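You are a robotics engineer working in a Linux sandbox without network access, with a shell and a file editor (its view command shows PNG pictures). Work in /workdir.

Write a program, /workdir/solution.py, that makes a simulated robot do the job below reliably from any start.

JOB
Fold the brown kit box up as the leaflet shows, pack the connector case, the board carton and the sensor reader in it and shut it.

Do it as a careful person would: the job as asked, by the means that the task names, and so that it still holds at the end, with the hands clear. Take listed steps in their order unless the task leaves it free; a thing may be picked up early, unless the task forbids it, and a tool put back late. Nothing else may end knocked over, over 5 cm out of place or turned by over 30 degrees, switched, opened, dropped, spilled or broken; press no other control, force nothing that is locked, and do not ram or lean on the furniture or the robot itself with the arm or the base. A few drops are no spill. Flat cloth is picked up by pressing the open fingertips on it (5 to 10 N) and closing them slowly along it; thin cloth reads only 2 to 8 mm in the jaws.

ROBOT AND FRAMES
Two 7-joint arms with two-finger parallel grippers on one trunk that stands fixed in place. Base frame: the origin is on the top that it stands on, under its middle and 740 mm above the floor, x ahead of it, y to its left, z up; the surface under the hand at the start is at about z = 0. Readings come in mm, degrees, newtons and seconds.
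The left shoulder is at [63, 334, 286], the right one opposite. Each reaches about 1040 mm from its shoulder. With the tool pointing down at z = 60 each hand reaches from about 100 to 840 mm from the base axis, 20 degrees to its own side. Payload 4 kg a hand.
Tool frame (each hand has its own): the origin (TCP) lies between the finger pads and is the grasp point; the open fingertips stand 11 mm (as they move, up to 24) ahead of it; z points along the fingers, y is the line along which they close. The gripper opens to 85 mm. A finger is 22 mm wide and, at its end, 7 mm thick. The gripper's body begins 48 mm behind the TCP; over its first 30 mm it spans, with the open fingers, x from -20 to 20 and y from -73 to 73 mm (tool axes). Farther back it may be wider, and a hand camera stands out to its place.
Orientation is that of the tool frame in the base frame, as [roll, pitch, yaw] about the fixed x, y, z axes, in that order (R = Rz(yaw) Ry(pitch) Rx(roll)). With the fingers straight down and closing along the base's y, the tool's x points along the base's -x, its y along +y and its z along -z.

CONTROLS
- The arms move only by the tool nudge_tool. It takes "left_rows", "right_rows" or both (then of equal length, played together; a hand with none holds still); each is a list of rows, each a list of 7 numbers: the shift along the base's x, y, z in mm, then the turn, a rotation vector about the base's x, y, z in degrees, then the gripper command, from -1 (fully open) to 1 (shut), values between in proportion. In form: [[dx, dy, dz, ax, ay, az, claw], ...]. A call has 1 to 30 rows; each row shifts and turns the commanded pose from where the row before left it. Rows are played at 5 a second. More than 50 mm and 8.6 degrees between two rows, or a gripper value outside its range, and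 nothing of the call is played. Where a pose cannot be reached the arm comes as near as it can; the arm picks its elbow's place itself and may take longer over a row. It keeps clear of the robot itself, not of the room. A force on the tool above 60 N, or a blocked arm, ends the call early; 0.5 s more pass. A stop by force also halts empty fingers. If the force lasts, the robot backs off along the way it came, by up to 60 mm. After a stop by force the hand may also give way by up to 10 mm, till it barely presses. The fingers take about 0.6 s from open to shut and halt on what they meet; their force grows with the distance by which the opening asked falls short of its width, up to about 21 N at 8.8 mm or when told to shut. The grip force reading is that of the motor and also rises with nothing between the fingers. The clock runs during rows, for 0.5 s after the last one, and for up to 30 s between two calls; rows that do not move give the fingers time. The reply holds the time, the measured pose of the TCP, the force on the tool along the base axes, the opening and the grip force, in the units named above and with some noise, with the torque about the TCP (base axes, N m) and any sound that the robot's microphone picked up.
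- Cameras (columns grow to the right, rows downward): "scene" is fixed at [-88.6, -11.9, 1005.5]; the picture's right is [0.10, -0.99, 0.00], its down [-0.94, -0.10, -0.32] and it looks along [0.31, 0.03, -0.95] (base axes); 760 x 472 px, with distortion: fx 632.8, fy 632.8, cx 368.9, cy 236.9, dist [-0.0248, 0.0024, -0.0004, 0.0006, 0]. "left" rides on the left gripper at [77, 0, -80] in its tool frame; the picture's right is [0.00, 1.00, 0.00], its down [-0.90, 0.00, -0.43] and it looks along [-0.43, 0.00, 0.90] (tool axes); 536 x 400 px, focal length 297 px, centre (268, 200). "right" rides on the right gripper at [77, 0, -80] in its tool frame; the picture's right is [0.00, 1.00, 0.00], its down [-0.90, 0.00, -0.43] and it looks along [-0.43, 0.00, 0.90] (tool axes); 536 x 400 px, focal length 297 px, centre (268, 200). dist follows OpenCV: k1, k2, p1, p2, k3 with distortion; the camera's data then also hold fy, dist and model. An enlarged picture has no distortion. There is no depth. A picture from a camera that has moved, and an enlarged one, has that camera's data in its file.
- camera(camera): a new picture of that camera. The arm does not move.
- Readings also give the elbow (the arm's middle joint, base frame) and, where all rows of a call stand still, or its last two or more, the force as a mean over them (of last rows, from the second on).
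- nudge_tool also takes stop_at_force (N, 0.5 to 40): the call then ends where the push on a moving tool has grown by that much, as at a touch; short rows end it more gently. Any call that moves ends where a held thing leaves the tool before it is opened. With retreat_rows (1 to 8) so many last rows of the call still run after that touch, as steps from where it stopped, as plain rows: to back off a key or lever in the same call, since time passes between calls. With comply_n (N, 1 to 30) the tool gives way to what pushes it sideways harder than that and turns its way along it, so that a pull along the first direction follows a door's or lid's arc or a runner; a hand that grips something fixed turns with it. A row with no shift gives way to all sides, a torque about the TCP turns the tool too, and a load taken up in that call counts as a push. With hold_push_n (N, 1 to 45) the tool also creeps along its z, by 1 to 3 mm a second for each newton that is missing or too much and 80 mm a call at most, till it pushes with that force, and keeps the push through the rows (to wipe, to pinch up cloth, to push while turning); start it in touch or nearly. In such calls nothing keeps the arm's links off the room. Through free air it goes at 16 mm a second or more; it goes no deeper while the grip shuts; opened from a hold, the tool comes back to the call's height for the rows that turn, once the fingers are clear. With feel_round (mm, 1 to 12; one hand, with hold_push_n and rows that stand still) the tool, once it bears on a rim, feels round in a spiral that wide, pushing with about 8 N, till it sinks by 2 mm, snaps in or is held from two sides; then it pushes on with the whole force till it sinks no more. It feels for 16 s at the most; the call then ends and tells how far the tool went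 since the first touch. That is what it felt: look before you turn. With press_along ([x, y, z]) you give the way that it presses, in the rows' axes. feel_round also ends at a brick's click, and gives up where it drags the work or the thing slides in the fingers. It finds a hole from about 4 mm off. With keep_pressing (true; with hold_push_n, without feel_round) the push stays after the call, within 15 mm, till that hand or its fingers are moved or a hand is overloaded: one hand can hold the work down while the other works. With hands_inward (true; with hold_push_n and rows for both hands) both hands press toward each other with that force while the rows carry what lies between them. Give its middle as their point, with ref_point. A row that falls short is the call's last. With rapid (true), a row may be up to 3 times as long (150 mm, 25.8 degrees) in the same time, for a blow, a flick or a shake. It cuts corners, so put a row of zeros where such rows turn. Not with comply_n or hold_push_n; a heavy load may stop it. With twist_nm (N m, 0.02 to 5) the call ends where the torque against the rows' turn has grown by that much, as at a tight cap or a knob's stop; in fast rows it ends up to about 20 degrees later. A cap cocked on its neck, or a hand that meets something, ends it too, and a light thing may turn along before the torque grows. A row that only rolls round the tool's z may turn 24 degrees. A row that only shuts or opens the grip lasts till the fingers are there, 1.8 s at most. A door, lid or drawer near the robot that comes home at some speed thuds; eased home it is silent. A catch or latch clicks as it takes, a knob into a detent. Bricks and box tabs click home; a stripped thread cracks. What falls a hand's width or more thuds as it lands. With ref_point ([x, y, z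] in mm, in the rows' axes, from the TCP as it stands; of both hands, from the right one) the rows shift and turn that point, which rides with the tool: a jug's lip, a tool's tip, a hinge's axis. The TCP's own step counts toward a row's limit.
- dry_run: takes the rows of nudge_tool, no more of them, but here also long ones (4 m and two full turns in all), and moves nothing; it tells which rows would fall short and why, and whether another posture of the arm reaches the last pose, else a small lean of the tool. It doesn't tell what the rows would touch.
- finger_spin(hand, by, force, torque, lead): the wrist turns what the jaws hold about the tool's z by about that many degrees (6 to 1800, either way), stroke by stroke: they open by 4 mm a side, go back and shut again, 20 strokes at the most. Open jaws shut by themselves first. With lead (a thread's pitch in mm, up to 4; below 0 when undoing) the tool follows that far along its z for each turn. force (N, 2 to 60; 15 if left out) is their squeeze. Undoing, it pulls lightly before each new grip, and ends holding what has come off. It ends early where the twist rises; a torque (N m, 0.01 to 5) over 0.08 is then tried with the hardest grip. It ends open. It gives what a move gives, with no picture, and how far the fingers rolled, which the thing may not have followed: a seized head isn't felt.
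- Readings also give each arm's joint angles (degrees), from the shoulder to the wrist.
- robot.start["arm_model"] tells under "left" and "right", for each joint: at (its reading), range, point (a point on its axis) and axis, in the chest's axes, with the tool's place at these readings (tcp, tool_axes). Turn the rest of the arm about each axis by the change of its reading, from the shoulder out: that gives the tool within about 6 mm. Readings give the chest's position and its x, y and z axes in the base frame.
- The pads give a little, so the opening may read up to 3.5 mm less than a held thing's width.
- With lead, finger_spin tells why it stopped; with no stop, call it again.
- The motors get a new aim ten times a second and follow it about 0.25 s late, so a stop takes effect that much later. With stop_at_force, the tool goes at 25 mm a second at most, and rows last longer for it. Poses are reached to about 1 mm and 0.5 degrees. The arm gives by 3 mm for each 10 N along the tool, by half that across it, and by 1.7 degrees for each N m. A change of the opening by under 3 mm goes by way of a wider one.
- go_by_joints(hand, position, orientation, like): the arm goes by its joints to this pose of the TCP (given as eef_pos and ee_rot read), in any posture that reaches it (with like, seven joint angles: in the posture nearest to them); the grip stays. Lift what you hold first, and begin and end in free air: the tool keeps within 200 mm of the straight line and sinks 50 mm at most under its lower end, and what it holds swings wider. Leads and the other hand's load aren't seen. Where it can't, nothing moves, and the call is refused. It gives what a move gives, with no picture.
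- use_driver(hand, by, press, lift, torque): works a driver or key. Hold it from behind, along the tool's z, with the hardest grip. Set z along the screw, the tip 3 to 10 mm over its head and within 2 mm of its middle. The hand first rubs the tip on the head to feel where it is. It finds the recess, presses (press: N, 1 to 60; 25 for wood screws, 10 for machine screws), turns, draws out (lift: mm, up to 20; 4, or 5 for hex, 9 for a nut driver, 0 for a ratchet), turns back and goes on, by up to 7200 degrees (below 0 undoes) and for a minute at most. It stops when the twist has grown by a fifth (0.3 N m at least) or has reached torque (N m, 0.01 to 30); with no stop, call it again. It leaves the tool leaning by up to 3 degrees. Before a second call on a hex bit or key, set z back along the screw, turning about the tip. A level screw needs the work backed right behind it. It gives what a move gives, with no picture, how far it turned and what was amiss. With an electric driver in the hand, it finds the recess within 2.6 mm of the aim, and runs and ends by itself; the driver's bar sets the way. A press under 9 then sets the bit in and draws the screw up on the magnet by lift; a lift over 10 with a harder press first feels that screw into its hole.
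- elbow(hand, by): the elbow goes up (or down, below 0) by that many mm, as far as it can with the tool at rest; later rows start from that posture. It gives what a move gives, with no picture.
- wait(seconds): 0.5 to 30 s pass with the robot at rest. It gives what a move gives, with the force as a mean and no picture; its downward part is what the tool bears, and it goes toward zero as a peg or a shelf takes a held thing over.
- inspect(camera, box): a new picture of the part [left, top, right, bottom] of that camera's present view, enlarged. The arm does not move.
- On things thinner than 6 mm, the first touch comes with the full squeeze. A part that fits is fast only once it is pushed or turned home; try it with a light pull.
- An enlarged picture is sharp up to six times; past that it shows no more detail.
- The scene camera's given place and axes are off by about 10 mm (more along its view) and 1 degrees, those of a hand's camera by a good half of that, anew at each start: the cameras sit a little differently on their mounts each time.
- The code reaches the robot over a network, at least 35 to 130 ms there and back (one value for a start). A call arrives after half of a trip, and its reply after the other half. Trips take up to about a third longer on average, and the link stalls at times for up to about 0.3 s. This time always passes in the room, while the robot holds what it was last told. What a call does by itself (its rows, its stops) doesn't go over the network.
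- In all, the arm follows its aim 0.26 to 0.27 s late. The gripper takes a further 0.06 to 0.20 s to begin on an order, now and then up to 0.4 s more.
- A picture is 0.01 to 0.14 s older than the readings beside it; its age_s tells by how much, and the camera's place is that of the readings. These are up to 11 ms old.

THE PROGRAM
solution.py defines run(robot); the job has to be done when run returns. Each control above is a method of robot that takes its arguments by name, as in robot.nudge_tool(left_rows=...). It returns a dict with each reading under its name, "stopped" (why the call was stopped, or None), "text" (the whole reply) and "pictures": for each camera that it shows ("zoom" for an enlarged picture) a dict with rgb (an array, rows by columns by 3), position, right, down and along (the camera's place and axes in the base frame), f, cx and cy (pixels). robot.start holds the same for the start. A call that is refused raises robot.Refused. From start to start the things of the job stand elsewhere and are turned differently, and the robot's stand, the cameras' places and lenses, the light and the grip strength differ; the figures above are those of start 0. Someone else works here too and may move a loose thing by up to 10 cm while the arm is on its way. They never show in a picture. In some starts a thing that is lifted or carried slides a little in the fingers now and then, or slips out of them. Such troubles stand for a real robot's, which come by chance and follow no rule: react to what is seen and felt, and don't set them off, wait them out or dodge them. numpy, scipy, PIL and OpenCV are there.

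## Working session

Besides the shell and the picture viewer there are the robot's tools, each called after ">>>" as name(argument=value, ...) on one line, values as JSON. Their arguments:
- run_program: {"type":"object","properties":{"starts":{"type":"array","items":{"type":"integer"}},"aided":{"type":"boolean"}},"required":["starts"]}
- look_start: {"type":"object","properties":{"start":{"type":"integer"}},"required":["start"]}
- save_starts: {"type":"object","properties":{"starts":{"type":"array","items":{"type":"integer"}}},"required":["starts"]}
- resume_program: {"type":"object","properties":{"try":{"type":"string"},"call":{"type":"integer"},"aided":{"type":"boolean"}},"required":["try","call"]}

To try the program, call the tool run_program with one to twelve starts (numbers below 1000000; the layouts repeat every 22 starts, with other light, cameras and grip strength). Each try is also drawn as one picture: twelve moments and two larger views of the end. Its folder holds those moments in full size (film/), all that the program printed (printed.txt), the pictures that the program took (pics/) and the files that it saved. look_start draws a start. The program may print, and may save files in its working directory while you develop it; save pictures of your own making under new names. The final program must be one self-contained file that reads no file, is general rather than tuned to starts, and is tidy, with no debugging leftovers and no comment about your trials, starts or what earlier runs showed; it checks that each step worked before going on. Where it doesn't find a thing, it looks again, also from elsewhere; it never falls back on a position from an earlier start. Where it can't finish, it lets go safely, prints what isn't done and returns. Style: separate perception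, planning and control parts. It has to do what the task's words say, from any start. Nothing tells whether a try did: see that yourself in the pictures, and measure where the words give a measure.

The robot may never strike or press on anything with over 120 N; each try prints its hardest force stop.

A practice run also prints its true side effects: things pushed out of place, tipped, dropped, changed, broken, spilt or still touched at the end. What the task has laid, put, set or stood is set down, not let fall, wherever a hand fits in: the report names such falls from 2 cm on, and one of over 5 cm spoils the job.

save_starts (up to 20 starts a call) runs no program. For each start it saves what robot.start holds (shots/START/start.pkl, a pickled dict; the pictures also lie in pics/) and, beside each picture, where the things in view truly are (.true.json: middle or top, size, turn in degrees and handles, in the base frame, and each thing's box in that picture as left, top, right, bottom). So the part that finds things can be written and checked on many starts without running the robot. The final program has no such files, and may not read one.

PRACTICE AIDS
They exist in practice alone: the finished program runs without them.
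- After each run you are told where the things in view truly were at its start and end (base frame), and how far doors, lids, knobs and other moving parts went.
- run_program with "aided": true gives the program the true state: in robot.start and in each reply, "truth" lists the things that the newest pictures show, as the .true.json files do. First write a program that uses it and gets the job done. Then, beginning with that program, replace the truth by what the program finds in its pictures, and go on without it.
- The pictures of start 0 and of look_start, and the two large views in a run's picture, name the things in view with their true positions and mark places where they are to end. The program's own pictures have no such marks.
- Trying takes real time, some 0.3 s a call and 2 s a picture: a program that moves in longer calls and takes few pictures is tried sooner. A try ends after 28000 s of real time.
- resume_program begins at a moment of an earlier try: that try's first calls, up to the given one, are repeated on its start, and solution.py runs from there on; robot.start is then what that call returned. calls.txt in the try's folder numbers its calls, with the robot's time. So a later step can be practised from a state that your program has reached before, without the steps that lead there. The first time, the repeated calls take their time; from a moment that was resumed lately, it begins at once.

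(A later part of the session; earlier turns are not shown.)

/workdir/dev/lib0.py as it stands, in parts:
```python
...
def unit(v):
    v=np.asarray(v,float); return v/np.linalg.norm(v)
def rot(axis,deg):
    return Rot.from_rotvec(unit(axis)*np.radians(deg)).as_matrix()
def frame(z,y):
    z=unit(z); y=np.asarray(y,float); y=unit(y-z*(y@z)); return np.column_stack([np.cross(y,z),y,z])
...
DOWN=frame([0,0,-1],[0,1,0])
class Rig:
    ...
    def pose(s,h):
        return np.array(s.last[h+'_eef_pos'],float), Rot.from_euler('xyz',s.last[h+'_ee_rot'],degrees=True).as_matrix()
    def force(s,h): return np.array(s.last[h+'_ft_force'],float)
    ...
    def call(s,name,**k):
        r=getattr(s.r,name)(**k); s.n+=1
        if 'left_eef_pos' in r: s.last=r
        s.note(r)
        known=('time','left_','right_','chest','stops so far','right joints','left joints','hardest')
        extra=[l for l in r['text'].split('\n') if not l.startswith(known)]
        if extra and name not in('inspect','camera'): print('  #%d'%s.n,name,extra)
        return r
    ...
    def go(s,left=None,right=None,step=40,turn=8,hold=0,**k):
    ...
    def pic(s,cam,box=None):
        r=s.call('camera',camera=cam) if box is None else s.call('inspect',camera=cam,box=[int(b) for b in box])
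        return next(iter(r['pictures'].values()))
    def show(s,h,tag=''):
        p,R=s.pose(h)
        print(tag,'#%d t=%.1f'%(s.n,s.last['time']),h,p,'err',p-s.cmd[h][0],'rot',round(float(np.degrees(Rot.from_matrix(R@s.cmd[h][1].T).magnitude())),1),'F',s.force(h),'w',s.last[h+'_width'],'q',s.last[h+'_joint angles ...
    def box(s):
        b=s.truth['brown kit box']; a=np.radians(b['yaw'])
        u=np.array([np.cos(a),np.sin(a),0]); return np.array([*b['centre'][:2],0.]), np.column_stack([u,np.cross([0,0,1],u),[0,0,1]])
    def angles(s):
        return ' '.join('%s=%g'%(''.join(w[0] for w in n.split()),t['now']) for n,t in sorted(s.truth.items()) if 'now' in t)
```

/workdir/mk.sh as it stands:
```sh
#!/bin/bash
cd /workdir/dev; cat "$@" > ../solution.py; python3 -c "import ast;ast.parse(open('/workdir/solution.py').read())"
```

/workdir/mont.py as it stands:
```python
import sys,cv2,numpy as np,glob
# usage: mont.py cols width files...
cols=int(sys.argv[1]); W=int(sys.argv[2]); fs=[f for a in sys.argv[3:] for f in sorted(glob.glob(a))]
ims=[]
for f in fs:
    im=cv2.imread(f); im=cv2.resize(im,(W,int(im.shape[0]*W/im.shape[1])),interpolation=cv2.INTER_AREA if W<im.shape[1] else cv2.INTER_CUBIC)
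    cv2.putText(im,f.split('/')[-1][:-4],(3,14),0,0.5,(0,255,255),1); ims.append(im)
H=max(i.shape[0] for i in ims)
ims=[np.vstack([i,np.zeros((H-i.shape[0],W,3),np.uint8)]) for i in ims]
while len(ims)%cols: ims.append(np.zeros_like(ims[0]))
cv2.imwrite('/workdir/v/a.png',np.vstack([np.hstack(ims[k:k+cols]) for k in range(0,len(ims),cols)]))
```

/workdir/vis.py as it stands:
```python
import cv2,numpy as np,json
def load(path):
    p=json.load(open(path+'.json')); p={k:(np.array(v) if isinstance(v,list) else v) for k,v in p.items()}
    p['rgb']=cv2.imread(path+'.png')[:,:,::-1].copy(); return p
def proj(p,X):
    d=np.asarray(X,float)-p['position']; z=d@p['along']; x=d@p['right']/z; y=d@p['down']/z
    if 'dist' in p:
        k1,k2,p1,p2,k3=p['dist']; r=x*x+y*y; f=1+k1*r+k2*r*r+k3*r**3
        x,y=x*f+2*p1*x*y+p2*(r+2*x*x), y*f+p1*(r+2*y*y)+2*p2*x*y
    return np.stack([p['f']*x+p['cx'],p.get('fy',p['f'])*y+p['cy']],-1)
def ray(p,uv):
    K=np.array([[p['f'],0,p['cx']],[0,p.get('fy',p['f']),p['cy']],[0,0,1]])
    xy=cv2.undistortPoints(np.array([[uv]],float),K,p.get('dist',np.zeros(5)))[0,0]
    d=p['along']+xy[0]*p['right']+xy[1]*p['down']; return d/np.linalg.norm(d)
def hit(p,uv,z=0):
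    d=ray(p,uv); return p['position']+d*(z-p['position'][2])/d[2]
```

View /workdir/v/a.png

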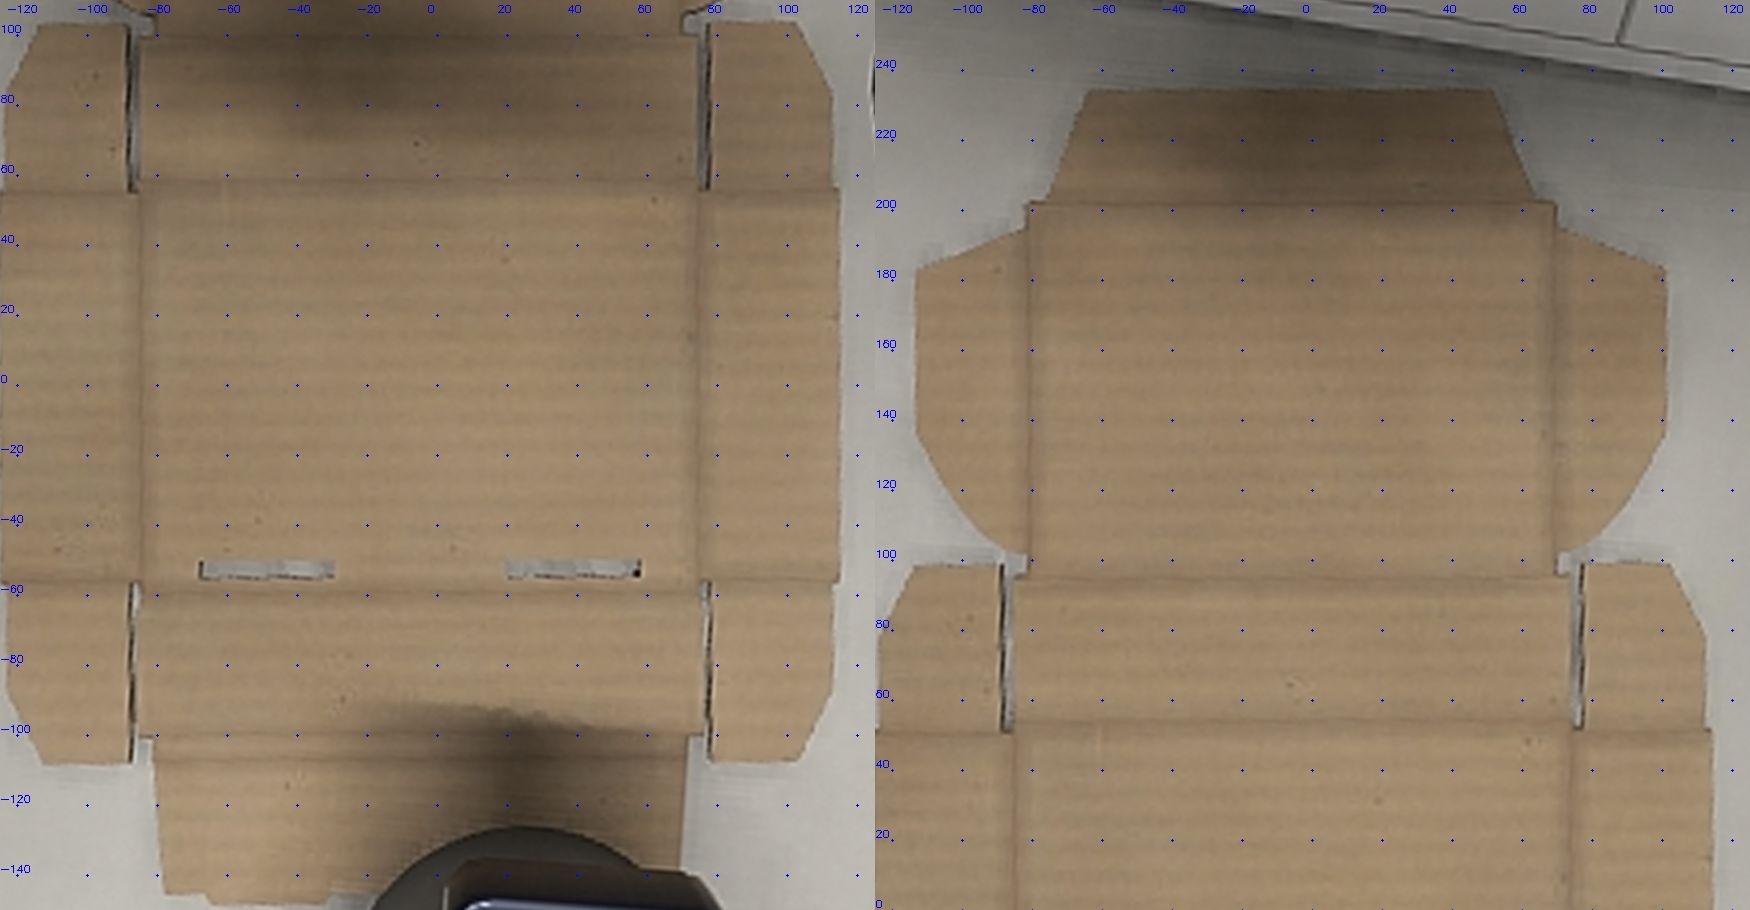

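```bash
cd /workdir/dev; cat > e2.py <<'EOF'
def run(robot):
    g=Rig(robot)
    c,B=g.box(); u,v,z=B.T
    W=lambda a,b,h: c+a*u+b*v+h*z
    RL=rot(v,-25)@frame(-z,-u); RR=frame(-z,-u)
    TIP=24
    g.go(left=([400,350,330],None,1),right=([300,-60,330],None,1))
    g.go(left=(W(-55,0,60)-RL[:,2]*TIP,RL),right=(W(140,0,60)-RR[:,2]*TIP,RR),hold=2); g.show('left'); g.show('right')
    g.go(left=(W(-55,0,15)-RL[:,2]*TIP,RL),right=(W(135,0,15)-RR[:,2]*TIP,RR),hold=2); g.show('left'); g.show('right')
    g.go(right=(W(135,0,-10)-RR[:,2]*TIP,RR),step=1.5,stop_at_force=3); g.show('right','touch')
    g.call('wait',seconds=0.5); g.show('right')
    z0=g.pose('right')[0][2]+g.force('right')[2]*0.3
    print('z0',z0)
    g.go(left=(W(-55,0,-10)-RL[:,2]*TIP,RL),step=1.5,stop_at_force=12); g.show('left','touch')
    g.call('wait',seconds=0.5); g.show('left')
    g.go(right=(W(130,0,z0+0.5),RR),hold=3); g.show('right')
    g.go(right=(W(110,0,z0+0.5),RR),step=1,stop_at_force=4); g.show('right','edge')
    g.call('wait',seconds=0.5); g.show('right'); g.show('left')
    g.pic('right'); g.pic('left'); g.pic('scene')
    p0=g.cmd['right'][0].copy(); print(B.T@(p0-c))
    for a in [3,6,10,15,20,30,40,50,60]:
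        t=np.radians(a)
        g.go(right=(p0-u*39*(1-np.cos(t))+z*39*np.sin(t),RR),step=2,hold=3); print(a,B.T@g.force('right'),B.T@g.force('left'),g.angles())
    g.pic('right'); g.pic('left'); g.pic('scene')
    print(g.angles())
EOF
../mk.sh lib0.py e2.py
```

```text
(no output)
```

>>> run_program(starts=[8], aided=true)

```text
start 8: the program ran to its end; ended at 39 s after 25 calls; force stops 0; side effects: none; picture: runs/005_start8/film.png
truly, at the start (base frame, mm): brown kit box middle [168.0, 41.0, 2.0], turned -86.0 degrees; connector case middle [187.0, 213.0, 9.0], turned -55.0 degrees; brown kit box inside top [170.0, 41.0, 3.0], turned -86.0 degrees; board carton middle [329.0, 258.0, 9.0], turned 63.0 degrees; sensor reader middle [242.0, -207.0, 9.0], turned -148.0 degrees; box leaflet middle [504.0, -36.0, 133.0], turned -95.0 degrees; brown kit box right lid wing middle [324.0, -34.0, 2.0], turned to 0.0 degrees (shut 90.0, open 0.0); brown kit box lid flap middle [381.0, 57.0, 2.0], turned to 0.0 degrees (shut 90.0, open 0.0); brown kit box lid middle [315.0, 52.0, 2.0], turned to -0.0 degrees (shut 90.0, open 0.0); brown kit box right back ear middle [251.0, -49.0, 2.0], turned to 0.0 degrees (shut 90.0, open 0.0); brown kit box back wall middle [244.0, 47.0, 2.0], turned to -0.0 degrees (shut 90.0, open 0.0); brown kit box left lid wing middle [311.0, 138.0, 2.0], turned to 0.0 degrees (shut 90.0, open 0.0); brown kit box right side middle [175.0, -55.0, 2.0], turned to 0.0 degrees (shut 90.0, open 0.0); hub hood middle [245.0, 725.0, 40.0], turned -90.0 degrees; brown kit box left back ear middle [236.0, 142.0, 2.0], turned to 0.0 degrees (shut 90.0, open 0.0)
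truly, at the end (base frame, mm): brown kit box middle [168.0, 41.0, 2.0], turned -86.0 degrees; connector case middle [187.0, 213.0, 9.0], turned -55.0 degrees; brown kit box inside top [170.0, 41.0, 3.0], turned -86.0 degrees; board carton middle [329.0, 258.0, 9.0], turned 63.0 degrees; sensor reader middle [242.0, -207.0, 9.0], turned -148.0 degrees; brown kit box left back ear middle [236.0, 142.0, 2.0], turned to 0.0 degrees (shut 90.0, open 0.0); brown kit box left lid wing middle [311.0, 138.0, 2.0], turned to 0.0 degrees (shut 90.0, open 0.0); brown kit box left side middle [161.0, 137.0, 2.0], turned to 0.0 degrees (shut 90.0, open 0.0); brown kit box back wall middle [244.0, 47.0, 2.0], turned to -0.0 degrees (shut 90.0, open 0.0); brown kit box lid middle [315.0, 52.0, 2.0], turned to -0.0 degrees (shut 90.0, open 0.0); brown kit box left front ear middle [84.0, 131.0, 2.0], turned to -0.0 degrees (shut 90.0, open 0.0); brown kit box right side middle [175.0, -55.0, 2.0], turned to 0.0 degrees (shut 90.0, open 0.0); brown kit box right back ear middle [251.0, -49.0, 2.0], turned to 0.0 degrees (shut 90.0, open 0.0); brown kit box lid flap middle [381.0, 57.0, 2.0], turned to 0.0 degrees (shut 90.0, open 0.0); brown kit box right front ear middle [98.0, -60.0, 2.0], turned to -0.0 degrees (shut 90.0, open 0.0); brown kit box right lid wing middle [324.0, -34.0, 2.0], turned to 0.0 degrees (shut 90.0, open 0.0)
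truly, parts that move: brown kit box right lid wing turns from 90 (shut) to 0 (open) degrees: 0 at the start, 0 to 0 on the way, 0 at the end; brown kit box lid flap turns from 90 (shut) to 0 (open) degrees: 0 at the start, 0 to 0 on the way, 0 at the end; brown kit box lid turns from 90 (shut) to 0 (open) degrees: -0 at the start, -0 to -0 on the way, -0 at the end; brown kit box right back ear turns from 90 (shut) to 0 (open) degrees: 0 at the start, 0 to 0 on the way, 0 at the end; brown kit box back wall turns from 90 (shut) to 0 (open) degrees: -0 at the start, -0 to -0 on the way, -0 at the end; brown kit box left lid wing turns from 90 (shut) to 0 (open) degrees: 0 at the start, 0 to 0 on the way, 0 at the end; brown kit box right side turns from 90 (shut) to 0 (open) degrees: 0 at the start, 0 to 0 on the way, 0 at the end; brown kit box left back ear turns from 90 (shut) to 0 (open) degrees: 0 at the start, 0 to 0 on the way, 0 at the end
 12.7, 36.3, 110.8] el [160.7, -266.2, 690.2]
touch #4 t=9.1 right [210.  -85.4 102.3] err [32.6  8.3 88.3] rot 1.2 F [-0.4  0.4  0.5] w 0.0 q [38.2, 20.6, -24.9, 131.4, 16.5, 30.9, 106.9] el [181.1, -245.2, 679.7]
 #5 t=10.1 right [210.  -85.1 102.6] err [32.6  8.6 88.6] rot 1.1 F [ 0.1 -0.3  0. ] w 0.0 q [38.2, 20.5, -24.9, 131.4, 16.5, 30.9, 106.9] el [181.1, -245.2, 679.7]
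z0 102.6
touch #6 t=14.3 left [240.1 186.8 147.6] err [ 76.6  80.8 135.8] rot 8.8 F [-1.   0.4  0. ] w 0.0 q [176.1, -1.6, 166.1, 145.0, -29.0, 34.1, -168.5] el [71.1, 310.3, 704.9]
 #7 t=15.3 left [240.1 186.9 147.6] err [ 76.6  80.9 135.8] rot 8.8 F [-0.3 -0.3 -0.3] w 0.0 q [176.0, -1.6, 166.0, 145.0, -29.0, 34.1, -168.5] el [71.1, 310.3, 704.9]
 #8 t=17.2 right [211.4 -82.3 190.5] err [34.3  6.4 87.4] rot 1.1 F [ 0.1 -0.3 -0.4] w 0.0 q [30.3, 9.0, -31.3, 122.5, 6.0, 50.0, 117.7] el [117.3, -304.2, 702.2]
edge #9 t=21.8 right [208.8 -61.4 191.4] err [33.1  7.3 88.3] rot 1.1 F [0.2 0.2 0. ] w 0.0 q [33.1, 11.3, -31.9, 119.9, 7.6, 50.8, 113.5] el [128.4, -291.1, 699.2]
 #10 t=22.9 right [208.8 -61.4 191.5] err [33.1  7.3 88.4] rot 1.1 F [-0.4  0.3 -0.8] w 0.0 q [33.1, 11.2, -31.9, 119.9, 7.5, 50.8, 113.5] el [129.1, -291.4, 696.7]
 #10 t=22.9 left [240.1 186.9 147.6] err [ 76.6  80.9 135.8] rot 8.8 F [-0.5 -0.6  0.3] w 0.0 q [176.0, -1.6, 166.0, 145.0, -29.0, 34.1, -168.5] el [71.1, 310.3, 704.9]
[110.    0.  103.1]
3 [ 0.2 -0.2  0. ] [-0.3  0.2  0.2] bw=-0 fw=-0 lbe=0 lfe=-0 llw=0 ls=0 l=-0 lf=0 rbe=0 rfe=-0 rlw=0 rs=0 wt=-0
6 [ 0.4 -0.  -0.9] [-0.5  0.6  0.9] bw=-0 fw=-0 lbe=0 lfe=-0 llw=0 ls=0 l=-0 lf=0 rbe=0 rfe=-0 rlw=0 rs=0 wt=-0
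10 [-0.4 -0.1 -0.9] [ 0.5 -0.1  0.3] bw=-0 fw=-0 lbe=0 lfe=-0 llw=0 ls=0 l=-0 lf=0 rbe=0 rfe=-0 rlw=0 rs=0 wt=-0
15 [ 0.8 -0.8 -0.1] [ 0.2 -0.1  0. ] bw=-0 fw=-0 lbe=0 lfe=-0 llw=0 ls=0 l=-0 lf=0 rbe=0 rfe=-0 rlw=0 rs=0 wt=-0
20 [-1.4  0.3  0.8] [-0.9  1.1 -0.8] bw=-0 fw=-0 lbe=0 lfe=-0 llw=0 ls=0 l=-0 lf=0 rbe=0 rfe=-0 rlw=0 rs=0 wt=-0
30 [ 0.8  0.6 -0.5] [-0.5 -0.6  0.2] bw=-0 fw=-0 lbe=0 lfe=-0 llw=0 ls=0 l=-0 lf=0 rbe=0 rfe=-0 rlw=0 rs=0 wt=-0
40 [1.  0.8 0.2] [ 0.5 -0.4  0.1] bw=-0 fw=-0 lbe=0 lfe=-0 llw=0 ls=0 l=-0 lf=0 rbe=0 rfe=-0 rlw=0 rs=0 wt=-0
50 [-0.2 -0.8  0.1] [-0.4  0.6  0.1] bw=-0 fw=-0 lbe=0 lfe=-0 llw=0 ls=0 l=-0 lf=0 rbe=0 rfe=-0 rlw=0 rs=0 wt=-0
60 [-0.2 -0.2 -0.4] [-0.2  0.8 -0.9] bw=-0 fw=-0 lbe=0 lfe=-0 llw=0 ls=0 l=-0 lf=0 rbe=0 rfe=-0 rlw=0 rs=0 wt=-0
bw=-0 fw=-0 lbe=0 lfe=-0 llw=0 ls=0 l=-0 lf=0 rbe=0 rfe=-0 rlw=0 rs=0 wt=-0
```

```bash
cd /workdir; head -12 runs/005_start8/printed.txt | cut -c1-700; python3 mont.py 2 600 'runs/005_start8/film/0[1-4]*.png'
```

```text
  #2 nudge_tool ['left hand out of reach, approached as far as the arm can: row 8 (row 8: joint 4 at its end (1 is at the shoulder); short by 21.0 mm and 1.0 degrees)']
 #2 t=4.1 left [237.1 182.1 165.1] err [73.6 76.1 83.3] rot 8.1 F [-0.5 -0.1  0.1] w 0.0 q [110.9, 18.5, 114.4, 144.9, -44.1, 53.0, -147.5] el [23.6, 191.7, 681.9]
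 #2 t=4.1 right [211.1 -86.8 150.8] err [33.3 11.9 66.8] rot 1.1 F [0.3 0.7 0.4] w 0.0 q [33.3, 13.4, -28.7, 127.4, 9.5, 41.3, 114.3] el [142.4, -282.6, 696.4]
  #3 nudge_tool ['left hand out of reach, approached as far as the arm can: row 1 (row 1: joint 4 at its end (1 is at the shoulder); short by 23.0 mm and 0.0 degrees)']
 #3 t=5.1 left [236.7 181.9 163.9] err [ 73.2  75.9 127.1] rot 8.1 F [ 0.1 -0.1 -0.2] w 0.0 q [123.7, 9.8, 119.2, 145.0, -38.0, 44.3, -158.2] el [30.9, 257.2, 698.6]
 #3 t=5.1 right [211. -86. 127.] err [33.6  7.7 88. ] rot 1.2 F [-0.7 -1.   0.5] w 0.0 q [35.5, 16.9, -27.1, 129.4, 12.7, 36.3, 110.8] el [160.7, -266.2, 690.2]
touch #4 t=9.1 right [210.  -85.4 102.3] err [32.6  8.3 88.3] rot 1.2 F [-0.4  0.4  0.5] w 0.0 q [38.2, 20.6, -24.9, 131.4, 16.5, 30.9, 106.9] el [181.1, -245.2, 679.7]
 #5 t=10.1 right [210.  -85.1 102.6] err [32.6  8.6 88.6] rot 1.1 F [ 0.1 -0.3  0. ] w 0.0 q [38.2, 20.5, -24.9, 131.4, 16.5, 30.9, 106.9] el [181.1, -245.2, 679.7]
z0 102.6
touch #6 t=14.3 left [240.1 186.8 147.6] err [ 76.6  80.8 135.8] rot 8.8 F [-1.   0.4  0. ] w 0.0 q [176.1, -1.6, 166.1, 145.0, -29.0, 34.1, -168.5] el [71.1, 310.3, 704.9]
 #7 t=15.3 left [240.1 186.9 147.6] err [ 76.6  80.9 135.8] rot 8.8 F [-0.3 -0.3 -0.3] w 0.0 q [176.0, -1.6, 166.0, 145.0, -29.0, 34.1, -168.5] el [71.1, 310.3, 704.9]
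 #8 t=17.2 right [211.4 -82.3 190.5] err [34.3  6.4 87.4] rot 1.1 F [ 0.1 -0.3 -0.4] w 0.0 q [30.3, 9.0, -31.3, 122.5, 6.0, 50.0, 117.7] el [117.3, -304.2, 702.2]
```

View /workdir/v/a.png

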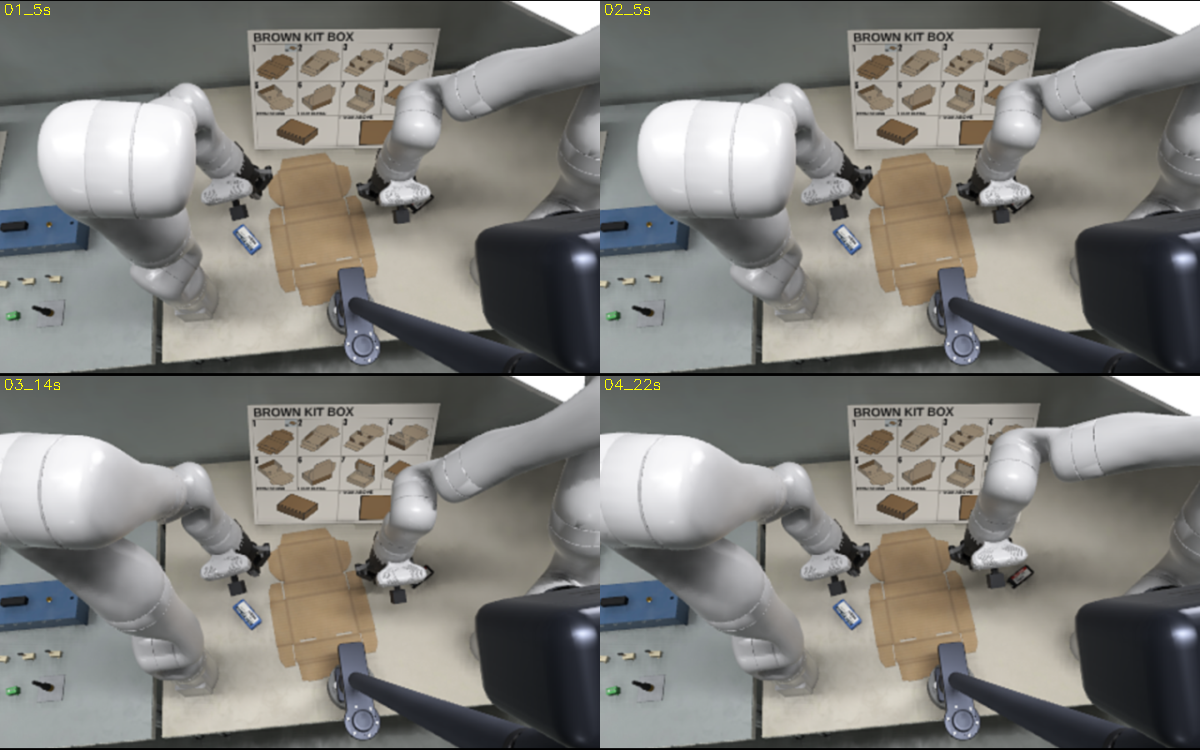

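```bash
cd /workdir/dev; cat > kin.py <<'EOF'
def rodrigues(a,t):
    x,y,z=a; c,s=np.cos(t),np.sin(t); C=1-c
    return np.array([[c+x*x*C,x*y*C-z*s,x*z*C+y*s],[x*y*C+z*s,c+y*y*C,y*z*C-x*s],[x*z*C-y*s,y*z*C+x*s,c+z*z*C]])
class Kin:
    def __init__(s,m,chest=(0,0,285.8)):
        s.q0=np.array(m['at']); s.P=np.array(m['point'])+chest; s.A=np.array([unit(a) for a in m['axis']])
        s.tcp=np.array(m['tcp'])+chest; s.R=np.array(m['tool_axes']).T; s.lim=np.array(m['range'])
    def fk(s,q):
        R=np.eye(3); t=np.zeros(3); P=np.zeros((7,3)); A=np.zeros((7,3))
        for i in range(7):
            P[i]=R@s.P[i]+t; A[i]=R@s.A[i]
            Q=rodrigues(A[i],np.radians(q[i]-s.q0[i])); t=Q@(t-P[i])+P[i]; R=Q@R
        return R@s.tcp+t,R@s.R,P,A
    def ik(s,p,R,q,pull=None,it=60,clip=True):
        q=np.array(q,float)
        for k in range(it):
            p1,R1,P,A=s.fk(q)
            e=np.r_[p-p1,300*Rot.from_matrix(R@R1.T).as_rotvec()]
            J=np.vstack([np.cross(A,p1-P).T,300*A.T])
            Ji=J.T@np.linalg.inv(J@J.T+25*np.eye(6)); d=Ji@e
            if pull is not None and k<it-8: d=d+0.5*(np.eye(7)-Ji@J)@np.radians(pull(q))
            d*=min(1,0.4/max(1e-9,np.abs(d).max())); q=q+np.degrees(d)
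            if clip: q=np.clip(q,s.lim[:,0],s.lim[:,1])
            if pull is None and np.abs(e).max()<0.02: break
        return q,float(np.linalg.norm(e))
EOF
cat > t1.py <<'EOF'
exec(open('lib0.py').read()); exec(open('kin.py').read())
S=[pickle.load(open(f'../shots/{i}/start.pkl','rb')) for i in range(22)]
for h in ['left','right']:
  for s in S[:4]:
    K=Kin(s['arm_model'][h]); p,R,P,A=K.fk([0,0,0,0,0,0,0]); print(h,p,R.round(2).tolist(),P.round(1).tolist(),A.round(2).tolist())
K=Kin(S[8]['arm_model']['right'])
for q in [[38.2, 20.6, -24.9, 131.4, 16.5, 30.9, 106.9],[100.5, 32.2, -3.7, 106.6, 28.4, 97.0, 18.8],[33.6, 29.9, -31.1, 94.7, -7.9, 71.3, 120.6]]:
    print(K.fk(q)[0],K.fk(q)[2][3])
EOF
python3 t1.py
cd ..; python3 -c "
import cv2,numpy as np
ims=[cv2.imread(f'shots/{i}/pics/000_scene.png') for i in [6,12,21,8]]
cv2.imwrite('v/a.png',np.vstack([np.hstack(ims[:2]),np.hstack(ims[2:])]))"
```

```text
left [  59.9  328.5 1330.4] [[-1.0, -0.0, 0.0], [0.0, -1.0, -0.0], [0.0, -0.0, 1.0]] [[60.0, 330.0, 157.5], [60.0, 335.3, 285.8], [59.9, 341.8, 496.2], [60.0, 335.4, 706.6], [60.0, 328.9, 915.0], [60.0, 328.7, 1020.9], [60.0, 328.5, 1188.4]] [[0.0, 0.0, -1.0], [0.0, 1.0, 0.0], [-0.0, -0.0, 1.0], [-0.0, 1.0, 0.0], [-0.0, -0.0, 1.0], [0.0, 1.0, 0.0], [0.0, -0.0, 1.0]]
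left [  60.2  328.6 1330.5] [[-1.0, -0.0, 0.0], [0.0, -1.0, -0.0], [0.0, -0.0, 1.0]] [[60.0, 330.0, 157.5], [60.0, 335.4, 285.8], [60.0, 341.8, 496.2], [60.0, 335.3, 706.6], [60.1, 329.0, 915.0], [60.1, 328.9, 1021.0], [60.1, 328.6, 1188.4]] [[0.0, 0.0, -1.0], [0.0, 1.0, 0.0], [0.0, -0.0, 1.0], [0.0, 1.0, 0.0], [0.0, -0.0, 1.0], [0.0, 1.0, 0.0], [0.0, -0.0, 1.0]]
left [  60.1  328.6 1330.5] [[-1.0, -0.0, -0.0], [0.0, -1.0, -0.0], [-0.0, -0.0, 1.0]] [[60.0, 330.0, 157.5], [60.0, 335.4, 285.8], [60.0, 341.8, 496.2], [60.0, 335.3, 706.6], [60.0, 329.0, 915.0], [60.0, 328.8, 1021.0], [60.1, 328.6, 1188.4]] [[0.0, 0.0, -1.0], [0.0, 1.0, 0.0], [-0.0, -0.0, 1.0], [0.0, 1.0, 0.0], [-0.0, -0.0, 1.0], [0.0, 1.0, 0.0], [-0.0, -0.0, 1.0]]
left [  59.9  328.6 1330.5] [[-1.0, 0.0, 0.0], [-0.0, -1.0, -0.0], [0.0, -0.0, 1.0]] [[60.0, 330.0, 157.5], [60.0, 335.4, 285.8], [60.0, 341.7, 496.2], [59.9, 335.4, 706.6], [59.9, 329.0, 915.1], [59.9, 328.9, 1021.0], [59.9, 328.7, 1188.5]] [[0.0, 0.0, -1.0], [-0.0, 1.0, 0.0], [-0.0, 0.0, 1.0], [-0.0, 1.0, 0.0], [0.0, -0.0, 1.0], [-0.0, 1.0, 0.0], [0.0, -0.0, 1.0]]
right [  59.9 -328.7 1330.6] [[-1.0, 0.0, -0.0], [-0.0, -1.0, -0.0], [-0.0, -0.0, 1.0]] [[60.0, -330.0, 157.5], [60.0, -335.3, 285.8], [60.0, -341.8, 496.2], [60.0, -335.3, 706.6], [59.9, -329.0, 915.1], [59.9, -328.9, 1021.1], [60.0, -328.7, 1188.5]] [[0.0, 0.0, 1.0], [-0.0, 1.0, 0.0], [0.0, -0.0, -1.0], [-0.0, 1.0, 0.0], [0.0, 0.0, -1.0], [-0.0, 1.0, 0.0], [0.0, 0.0, -1.0]]
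right [  60.1 -328.7 1330.5] [[-1.0, -0.0, 0.0], [0.0, -1.0, 0.0], [0.0, 0.0, 1.0]] [[60.0, -330.0, 157.5], [60.0, -335.3, 285.8], [60.0, -341.8, 496.2], [60.0, -335.4, 706.6], [60.0, -329.0, 915.1], [60.1, -328.8, 1021.0], [60.1, -328.6, 1188.4]] [[0.0, 0.0, 1.0], [0.0, 1.0, 0.0], [-0.0, -0.0, -1.0], [0.0, 1.0, -0.0], [0.0, -0.0, -1.0], [0.0, 1.0, -0.0], [-0.0, -0.0, -1.0]]
right [  60.  -328.7 1330.5] [[-1.0, -0.0, -0.0], [0.0, -1.0, 0.0], [-0.0, 0.0, 1.0]] [[60.0, -330.0, 157.5], [60.0, -335.4, 285.8], [60.0, -341.8, 496.2], [60.0, -335.3, 706.6], [60.1, -329.0, 915.0], [60.0, -328.8, 1021.0], [60.0, -328.7, 1188.5]] [[0.0, 0.0, 1.0], [-0.0, 1.0, 0.0], [0.0, 0.0, -1.0], [0.0, 1.0, 0.0], [0.0, 0.0, -1.0], [0.0, 1.0, 0.0], [0.0, -0.0, -1.0]]
right [  60.  -328.5 1330.5] [[-1.0, -0.0, -0.0], [0.0, -1.0, 0.0], [-0.0, 0.0, 1.0]] [[60.0, -330.0, 157.5], [60.0, -335.3, 285.8], [60.0, -341.8, 496.2], [60.0, -335.3, 706.6], [60.0, -329.0, 915.1], [60.0, -328.8, 1021.0], [60.0, -328.6, 1188.5]] [[0.0, 0.0, 1.0], [0.0, 1.0, 0.0], [0.0, 0.0, -1.0], [0.0, 1.0, 0.0], [0.0, 0.0, -1.0], [0.0, 1.0, 0.0], [0.0, -0.0, -1.0]]
[209.8 -85.  102.2] [ 178.  -244.8  680.6]
[151.9 -99.4 251.2] [  24.5 -109.   642.1]
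[190.9  38.7 218.4] [ 235.8 -220.8  652.2]
```

View /workdir/v/a.png

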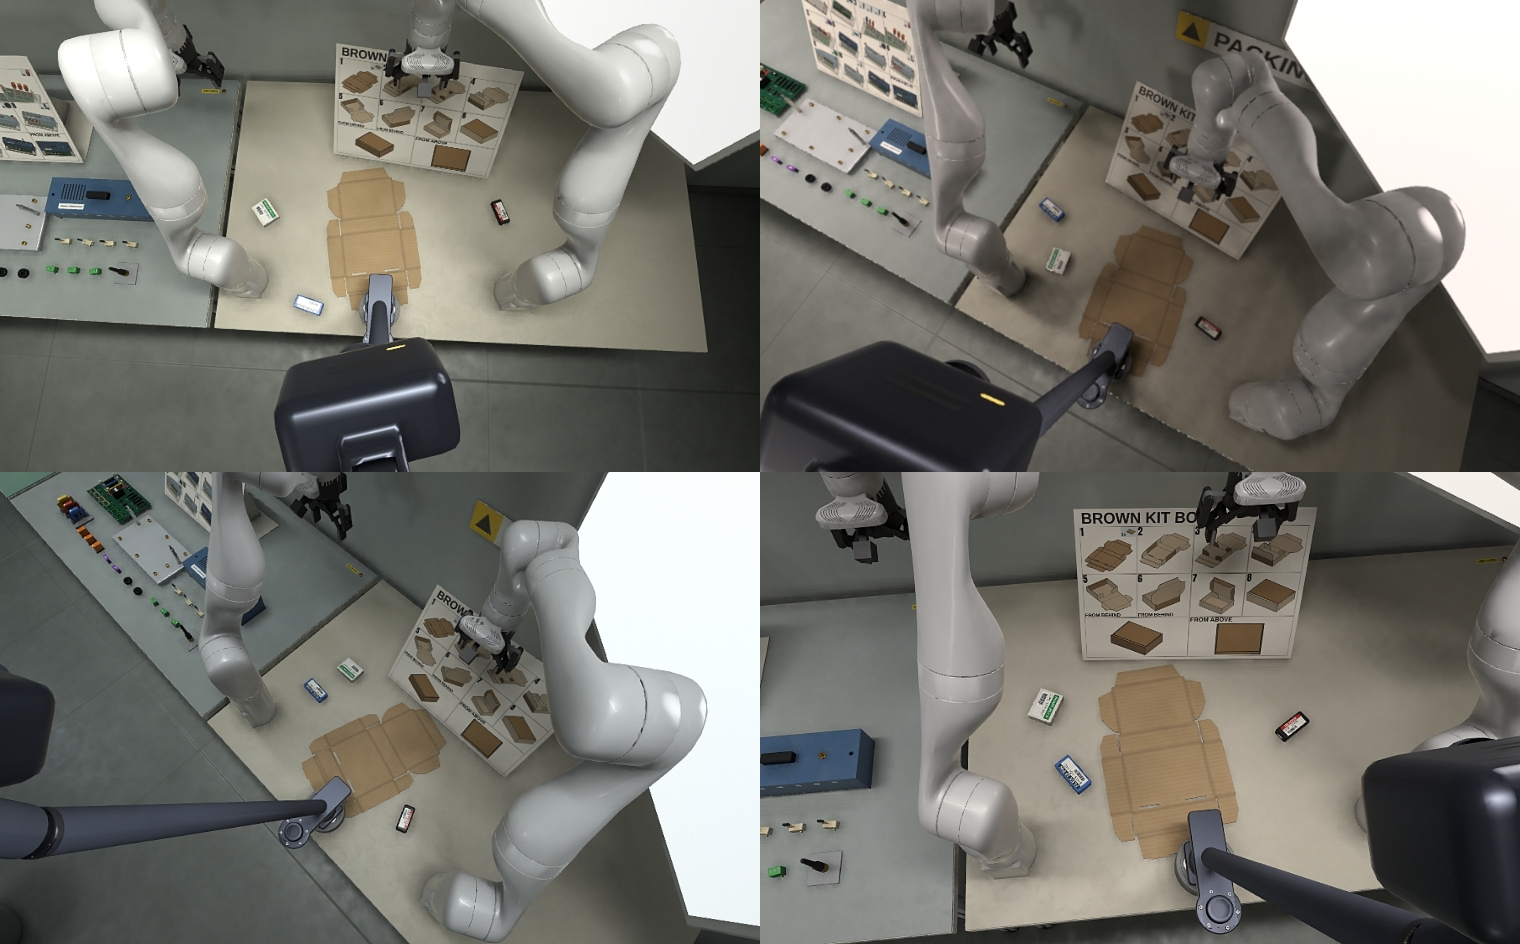

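```bash
cd /workdir; python3 -c "
from vis import *
np.set_printoptions(precision=0,suppress=True)
P={i:load(f'shots/{i}/pics/000_scene') for i in range(22)}
tc={6:(215,329),12:(193,309),21:(207,247)}
off={i:hit(P[i],tc[i]) for i in tc}; print(off)
print('right corner',hit(P[6],(707,351)),'far',hit(P[6],(245,82)),hit(P[12],(328,101)),hit(P[21],(381,108)))
def tri(d):
    A=np.zeros((3,3));b=np.zeros(3)
    for i,uv in d.items():
        r=ray(P[i],uv);M=np.eye(3)-np.outer(r,r);A+=M;b+=M@(P[i]['position']-off[i])
    return np.linalg.solve(A,b)
print(tri({6:(695,168),12:(726,355),21:(704,435)}),tri({12:(524,36),21:(574,68)}))
for z in (600,630,660):
  print(z,hit(P[6],(695,168),z),hit(P[12],(726,355),z),hit(P[21],(704,435),z),hit(P[12],(524,36),z),hit(P[21],(574,68),z),hit(P[8],(650,0),z),hit(P[8],(759,58),z))
# shelf footprint per start at z=620
for i in range(22):
    im=P[i]['rgb']; m=(im.min(2)>243).astype(np.uint8); m=cv2.morphologyEx(m,cv2.MORPH_OPEN,np.ones((9,9)))
    n,l,st,_=cv2.connectedComponentsWithStats(m)
    k=l[3,-3]
    if k==0: print(i,None); continue
    ys,xs=np.nonzero(l==k); idx=np.arange(0,len(xs),7)
    X=np.array([hit(P[i],(xs[j],ys[j]),620) for j in idx]); print(i,X.min(0),X.max(0))
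"
```

```text
{6: array([-76., 385.,   0.]), 12: array([-70., 411.,   0.]), 21: array([-85., 417.,   0.])}
right corner [ -72. -827.    0.] far [607. 389.   0.] [644. 417.   0.] [600. 409.   0.]
[ 333. -968.  364.] [ 673. -465.  483.]
600 [ 141. -391.  600.] [ 137. -387.  600.] [ 159. -414.  600.] [455. -60. 600.] [453. -75. 600.] [ 248. -164.  600.] [ 170. -242.  600.]
630 [ 128. -368.  630.] [ 123. -366.  630.] [ 144. -395.  630.] [419. -61. 630.] [416. -82. 630.] [ 219. -141.  630.] [ 147. -213.  630.]
660 [ 114. -345.  660.] [ 109. -344.  660.] [ 130. -376.  660.] [384. -62. 660.] [379. -89. 660.] [ 190. -118.  660.] [ 124. -185.  660.]
0 None
1 [ 222. -201.  620.] [ 262. -129.  620.]
2 None
3 None
4 [ 248. -226.  620.] [576.  51. 620.]
5 None
6 None
7 None
8 None
9 None
10 None
11 None
12 [ 310. -374.  620.] [652. -57. 620.]
13 [ 192. -500.  620.] [ 428. -208.  620.]
14 [ 300. -267.  620.] [ 461. -110.  620.]
15 None
16 None
17 [ 162. -433.  620.] [690. -28. 620.]
18 None
19 None
20 [ 283. -317.  620.] [ 325. -254.  620.]
21 [ 305. -354.  620.] [735. -44. 620.]
```

```bash
cd /workdir/dev; cat > e1.py <<'EOF'
def run(robot):
    g=Rig(robot)
    g.go(left=([430,400,330],None)); g.go(right=([250,-60,250],None))
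    g.pic('scene')
    g.go(right=([200,-30,200],rot([0,1,0],-35)@DOWN)); g.show('right')
    g.pic('scene')
    g.go(left=([450,250,420],rot([0,0,1],-80)@rot([0,1,0],-80)@DOWN)); g.show('left')
    g.pic('left')
    g.go(left=([380,150,560],rot([0,0,1],-70)@rot([0,1,0],-70)@DOWN)); g.show('left')
    g.pic('left')
    g.go(left=([330,150,380],rot([0,0,1],-50)@rot([0,1,0],-80)@DOWN)); g.show('left')
    g.pic('left')
    g.go(left=([330,200,380],rot([0,0,1],-120)@rot([0,1,0],-60)@DOWN)); g.show('left')
    g.pic('left')
EOF
../mk.sh lib0.py e1.py
```

```text
(no output)
```

>>> run_program(starts=[8])

```text
start 8: the program ran to its end; ended at 16 s after 13 calls; force stops 0; side effects: none; picture: runs/006_start8/film.png
truly, at the start (base frame, mm): brown kit box middle [168.0, 41.0, 2.0], turned -86.0 degrees; connector case middle [187.0, 213.0, 9.0], turned -55.0 degrees; brown kit box inside top [170.0, 41.0, 3.0], turned -86.0 degrees; board carton middle [329.0, 258.0, 9.0], turned 63.0 degrees; sensor reader middle [242.0, -207.0, 9.0], turned -148.0 degrees; box leaflet middle [504.0, -36.0, 133.0], turned -95.0 degrees; brown kit box right lid wing middle [324.0, -34.0, 2.0], turned to 0.0 degrees (shut 90.0, open 0.0); brown kit box lid flap middle [381.0, 57.0, 2.0], turned to 0.0 degrees (shut 90.0, open 0.0); brown kit box lid middle [315.0, 52.0, 2.0], turned to -0.0 degrees (shut 90.0, open 0.0); brown kit box right back ear middle [251.0, -49.0, 2.0], turned to 0.0 degrees (shut 90.0, open 0.0); brown kit box back wall middle [244.0, 47.0, 2.0], turned to -0.0 degrees (shut 90.0, open 0.0); brown kit box left lid wing middle [311.0, 138.0, 2.0], turned to 0.0 degrees (shut 90.0, open 0.0); brown kit box right side middle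 [175.0, -55.0, 2.0], turned to 0.0 degrees (shut 90.0, open 0.0); hub hood middle [245.0, 725.0, 40.0], turned -90.0 degrees; brown kit box left back ear middle [236.0, 142.0, 2.0], turned to 0.0 degrees (shut 90.0, open 0.0)
truly, at the end (base frame, mm): brown kit box middle [168.0, 41.0, 2.0], turned -86.0 degrees; connector case middle [187.0, 213.0, 9.0], turned -55.0 degrees; brown kit box inside top [170.0, 41.0, 3.0], turned -86.0 degrees; board carton middle [329.0, 258.0, 9.0], turned 63.0 degrees; sensor reader middle [242.0, -207.0, 9.0], turned -148.0 degrees; brown kit box right side middle [175.0, -55.0, 2.0], turned to 0.0 degrees (shut 90.0, open 0.0); brown kit box right back ear middle [251.0, -49.0, 2.0], turned to 0.0 degrees (shut 90.0, open 0.0); brown kit box back wall middle [244.0, 47.0, 2.0], turned to -0.0 degrees (shut 90.0, open 0.0); brown kit box right front ear middle [98.0, -60.0, 2.0], turned to -0.0 degrees (shut 90.0, open 0.0); brown kit box right lid wing middle [324.0, -34.0, 2.0], turned to 0.0 degrees (shut 90.0, open 0.0); brown kit box front wall middle [92.0, 35.0, 2.0], turned to -0.0 degrees (shut 90.0, open 0.0); brown kit box lid middle [315.0, 52.0, 2.0], turned to -0.0 degrees (shut 90.0, open 0.0); brown kit box wall top middle [69.0, 34.0, 2.0], turned to -0.0 degrees (shut 90.0, open 0.0); brown kit box inner wall middle [47.0, 32.0, 2.0], turned to 0.0 degrees (shut 90.0, open 0.0); brown kit box left side middle [161.0, 137.0, 2.0], turned to 0.0 degrees (shut 90.0, open 0.0); brown kit box left back ear middle [236.0, 142.0, 2.0], turned to 0.0 degrees (shut 90.0, open 0.0)
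truly, parts that move: brown kit box right lid wing turns from 90 (shut) to 0 (open) degrees: 0 at the start, 0 to 0 on the way, 0 at the end; brown kit box lid flap turns from 90 (shut) to 0 (open) degrees: 0 at the start, 0 to 0 on the way, 0 at the end; brown kit box lid turns from 90 (shut) to 0 (open) degrees: -0 at the start, -0 to -0 on the way, -0 at the end; brown kit box right back ear turns from 90 (shut) to 0 (open) degrees: 0 at the start, 0 to 0 on the way, 0 at the end; brown kit box back wall turns from 90 (shut) to 0 (open) degrees: -0 at the start, -0 to -0 on the way, -0 at the end; brown kit box left lid wing turns from 90 (shut) to 0 (open) degrees: 0 at the start, 0 to 0 on the way, 0 at the end; brown kit box right side turns from 90 (shut) to 0 (open) degrees: 0 at the start, 0 to 0 on the way, 0 at the end; brown kit box left back ear turns from 90 (shut) to 0 (open) degrees: 0 at the start, 0 to 0 on the way, 0 at the end
 #4 t=5.1 right [201.  -30.7 199.1] err [ 1.  -0.7 -0.9] rot 0.2 F [ 0.4  0.  -0.2] w 85.2 q [82.7, 14.8, -16.9, 126.1, 48.1, 57.4, 47.4] el [81.4, -225.1, 693.2]
 #6 t=8.8 left [448.7 252.6 420. ] err [-1.3  2.6 -0. ] rot 0.3 F [ 0.1 -0.8 -1. ] w 85.3 q [-3.9, 26.1, 41.4, 108.4, -72.5, 117.5, -39.2] el [248.1, 349.7, 660.8]
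 #8 t=10.4 left [377.6 149.2 560.4] err [-2.4 -0.8  0.4] rot 0.0 F [0.3 0.2 0. ] w 85.3 q [6.8, -12.1, 23.2, 107.1, -65.7, 83.7, -86.0] el [-28.4, 344.9, 694.7]
  #10 nudge_tool ['left hand out of reach, approached as far as the arm can: row 4 (row 4: joint 4 at its end (1 is at the shoulder); short by 12.0 mm and 2.0 degrees)']
 #10 t=12.8 left [341.1 150.4 426.7] err [11.1  0.4 46.7] rot 5.9 F [-0.5  0.5  0.8] w 85.3 q [-20.0, -16.6, 8.9, 145.0, -81.8, 75.9, -52.5] el [-53.2, 294.2, 690.9]
 #12 t=15.4 left [344.3 200.8 426.6] err [14.3  0.8 46.6] rot 6.1 F [-0.2  0.7  0.1] w 85.3 q [-8.0, 19.9, 3.8, 86.3, -40.4, 116.8, -47.9] el [202.6, 355.1, 679.4]
```

```bash
cd /workdir; d=$(ls -d runs/* | tail -1); python3 mont.py 3 536 "$d/pics/00[1-9]*.png" "$d/pics/01*.png"
```

```text
(no output)
```

View /workdir/v/a.png

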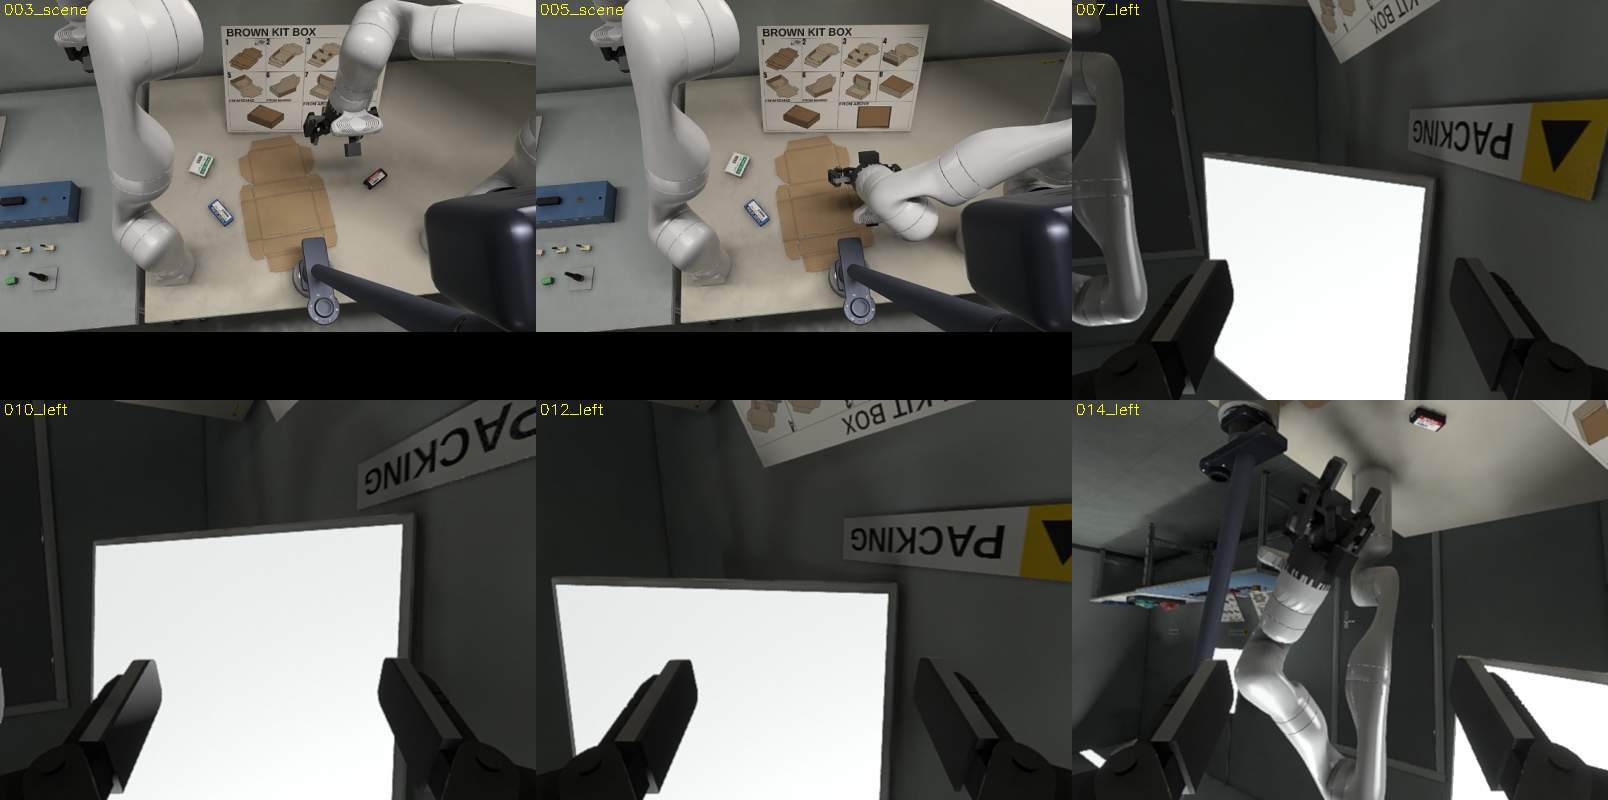

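```bash
cd /workdir; python3 -c "
from vis import *
np.set_printoptions(precision=0,suppress=True)
P={i:load(f'runs/006_start8/pics/{i:03d}_left') for i in (7,10,12,14)}
P[0]=load('shots/8/pics/000_scene')
def tri(d):
    A=np.zeros((3,3));b=np.zeros(3)
    for i,uv in d.items():
        r=ray(P[i],uv);M=np.eye(3)-np.outer(r,r);A+=M;b+=M@(P[i]['position'])
    return np.linalg.solve(A,b)
print(tri({7:(354,187),10:(404,124),12:(353,194)}),tri({7:(132,156),10:(96,146),12:(19,185),14:(412,266)}))
print(hit(P[0],(205,456)))
for i in range(22):
    pass
"
python3 -c "
import cv2,numpy as np
a=cv2.imread('/workdir/shots/11/pics/000_scene.png')[:,100:500]; b=cv2.imread('/workdir/runs/006_start8/pics/014_left.png')[:,100:400]
cv2.imwrite('/workdir/v/a.png',np.hstack([cv2.resize(a,(800,944)),cv2.resize(b,(708,944))]))"
```

```text
[627. -49. 458.] [ 230. -487.  460.]
[-69. 410.   0.]
```

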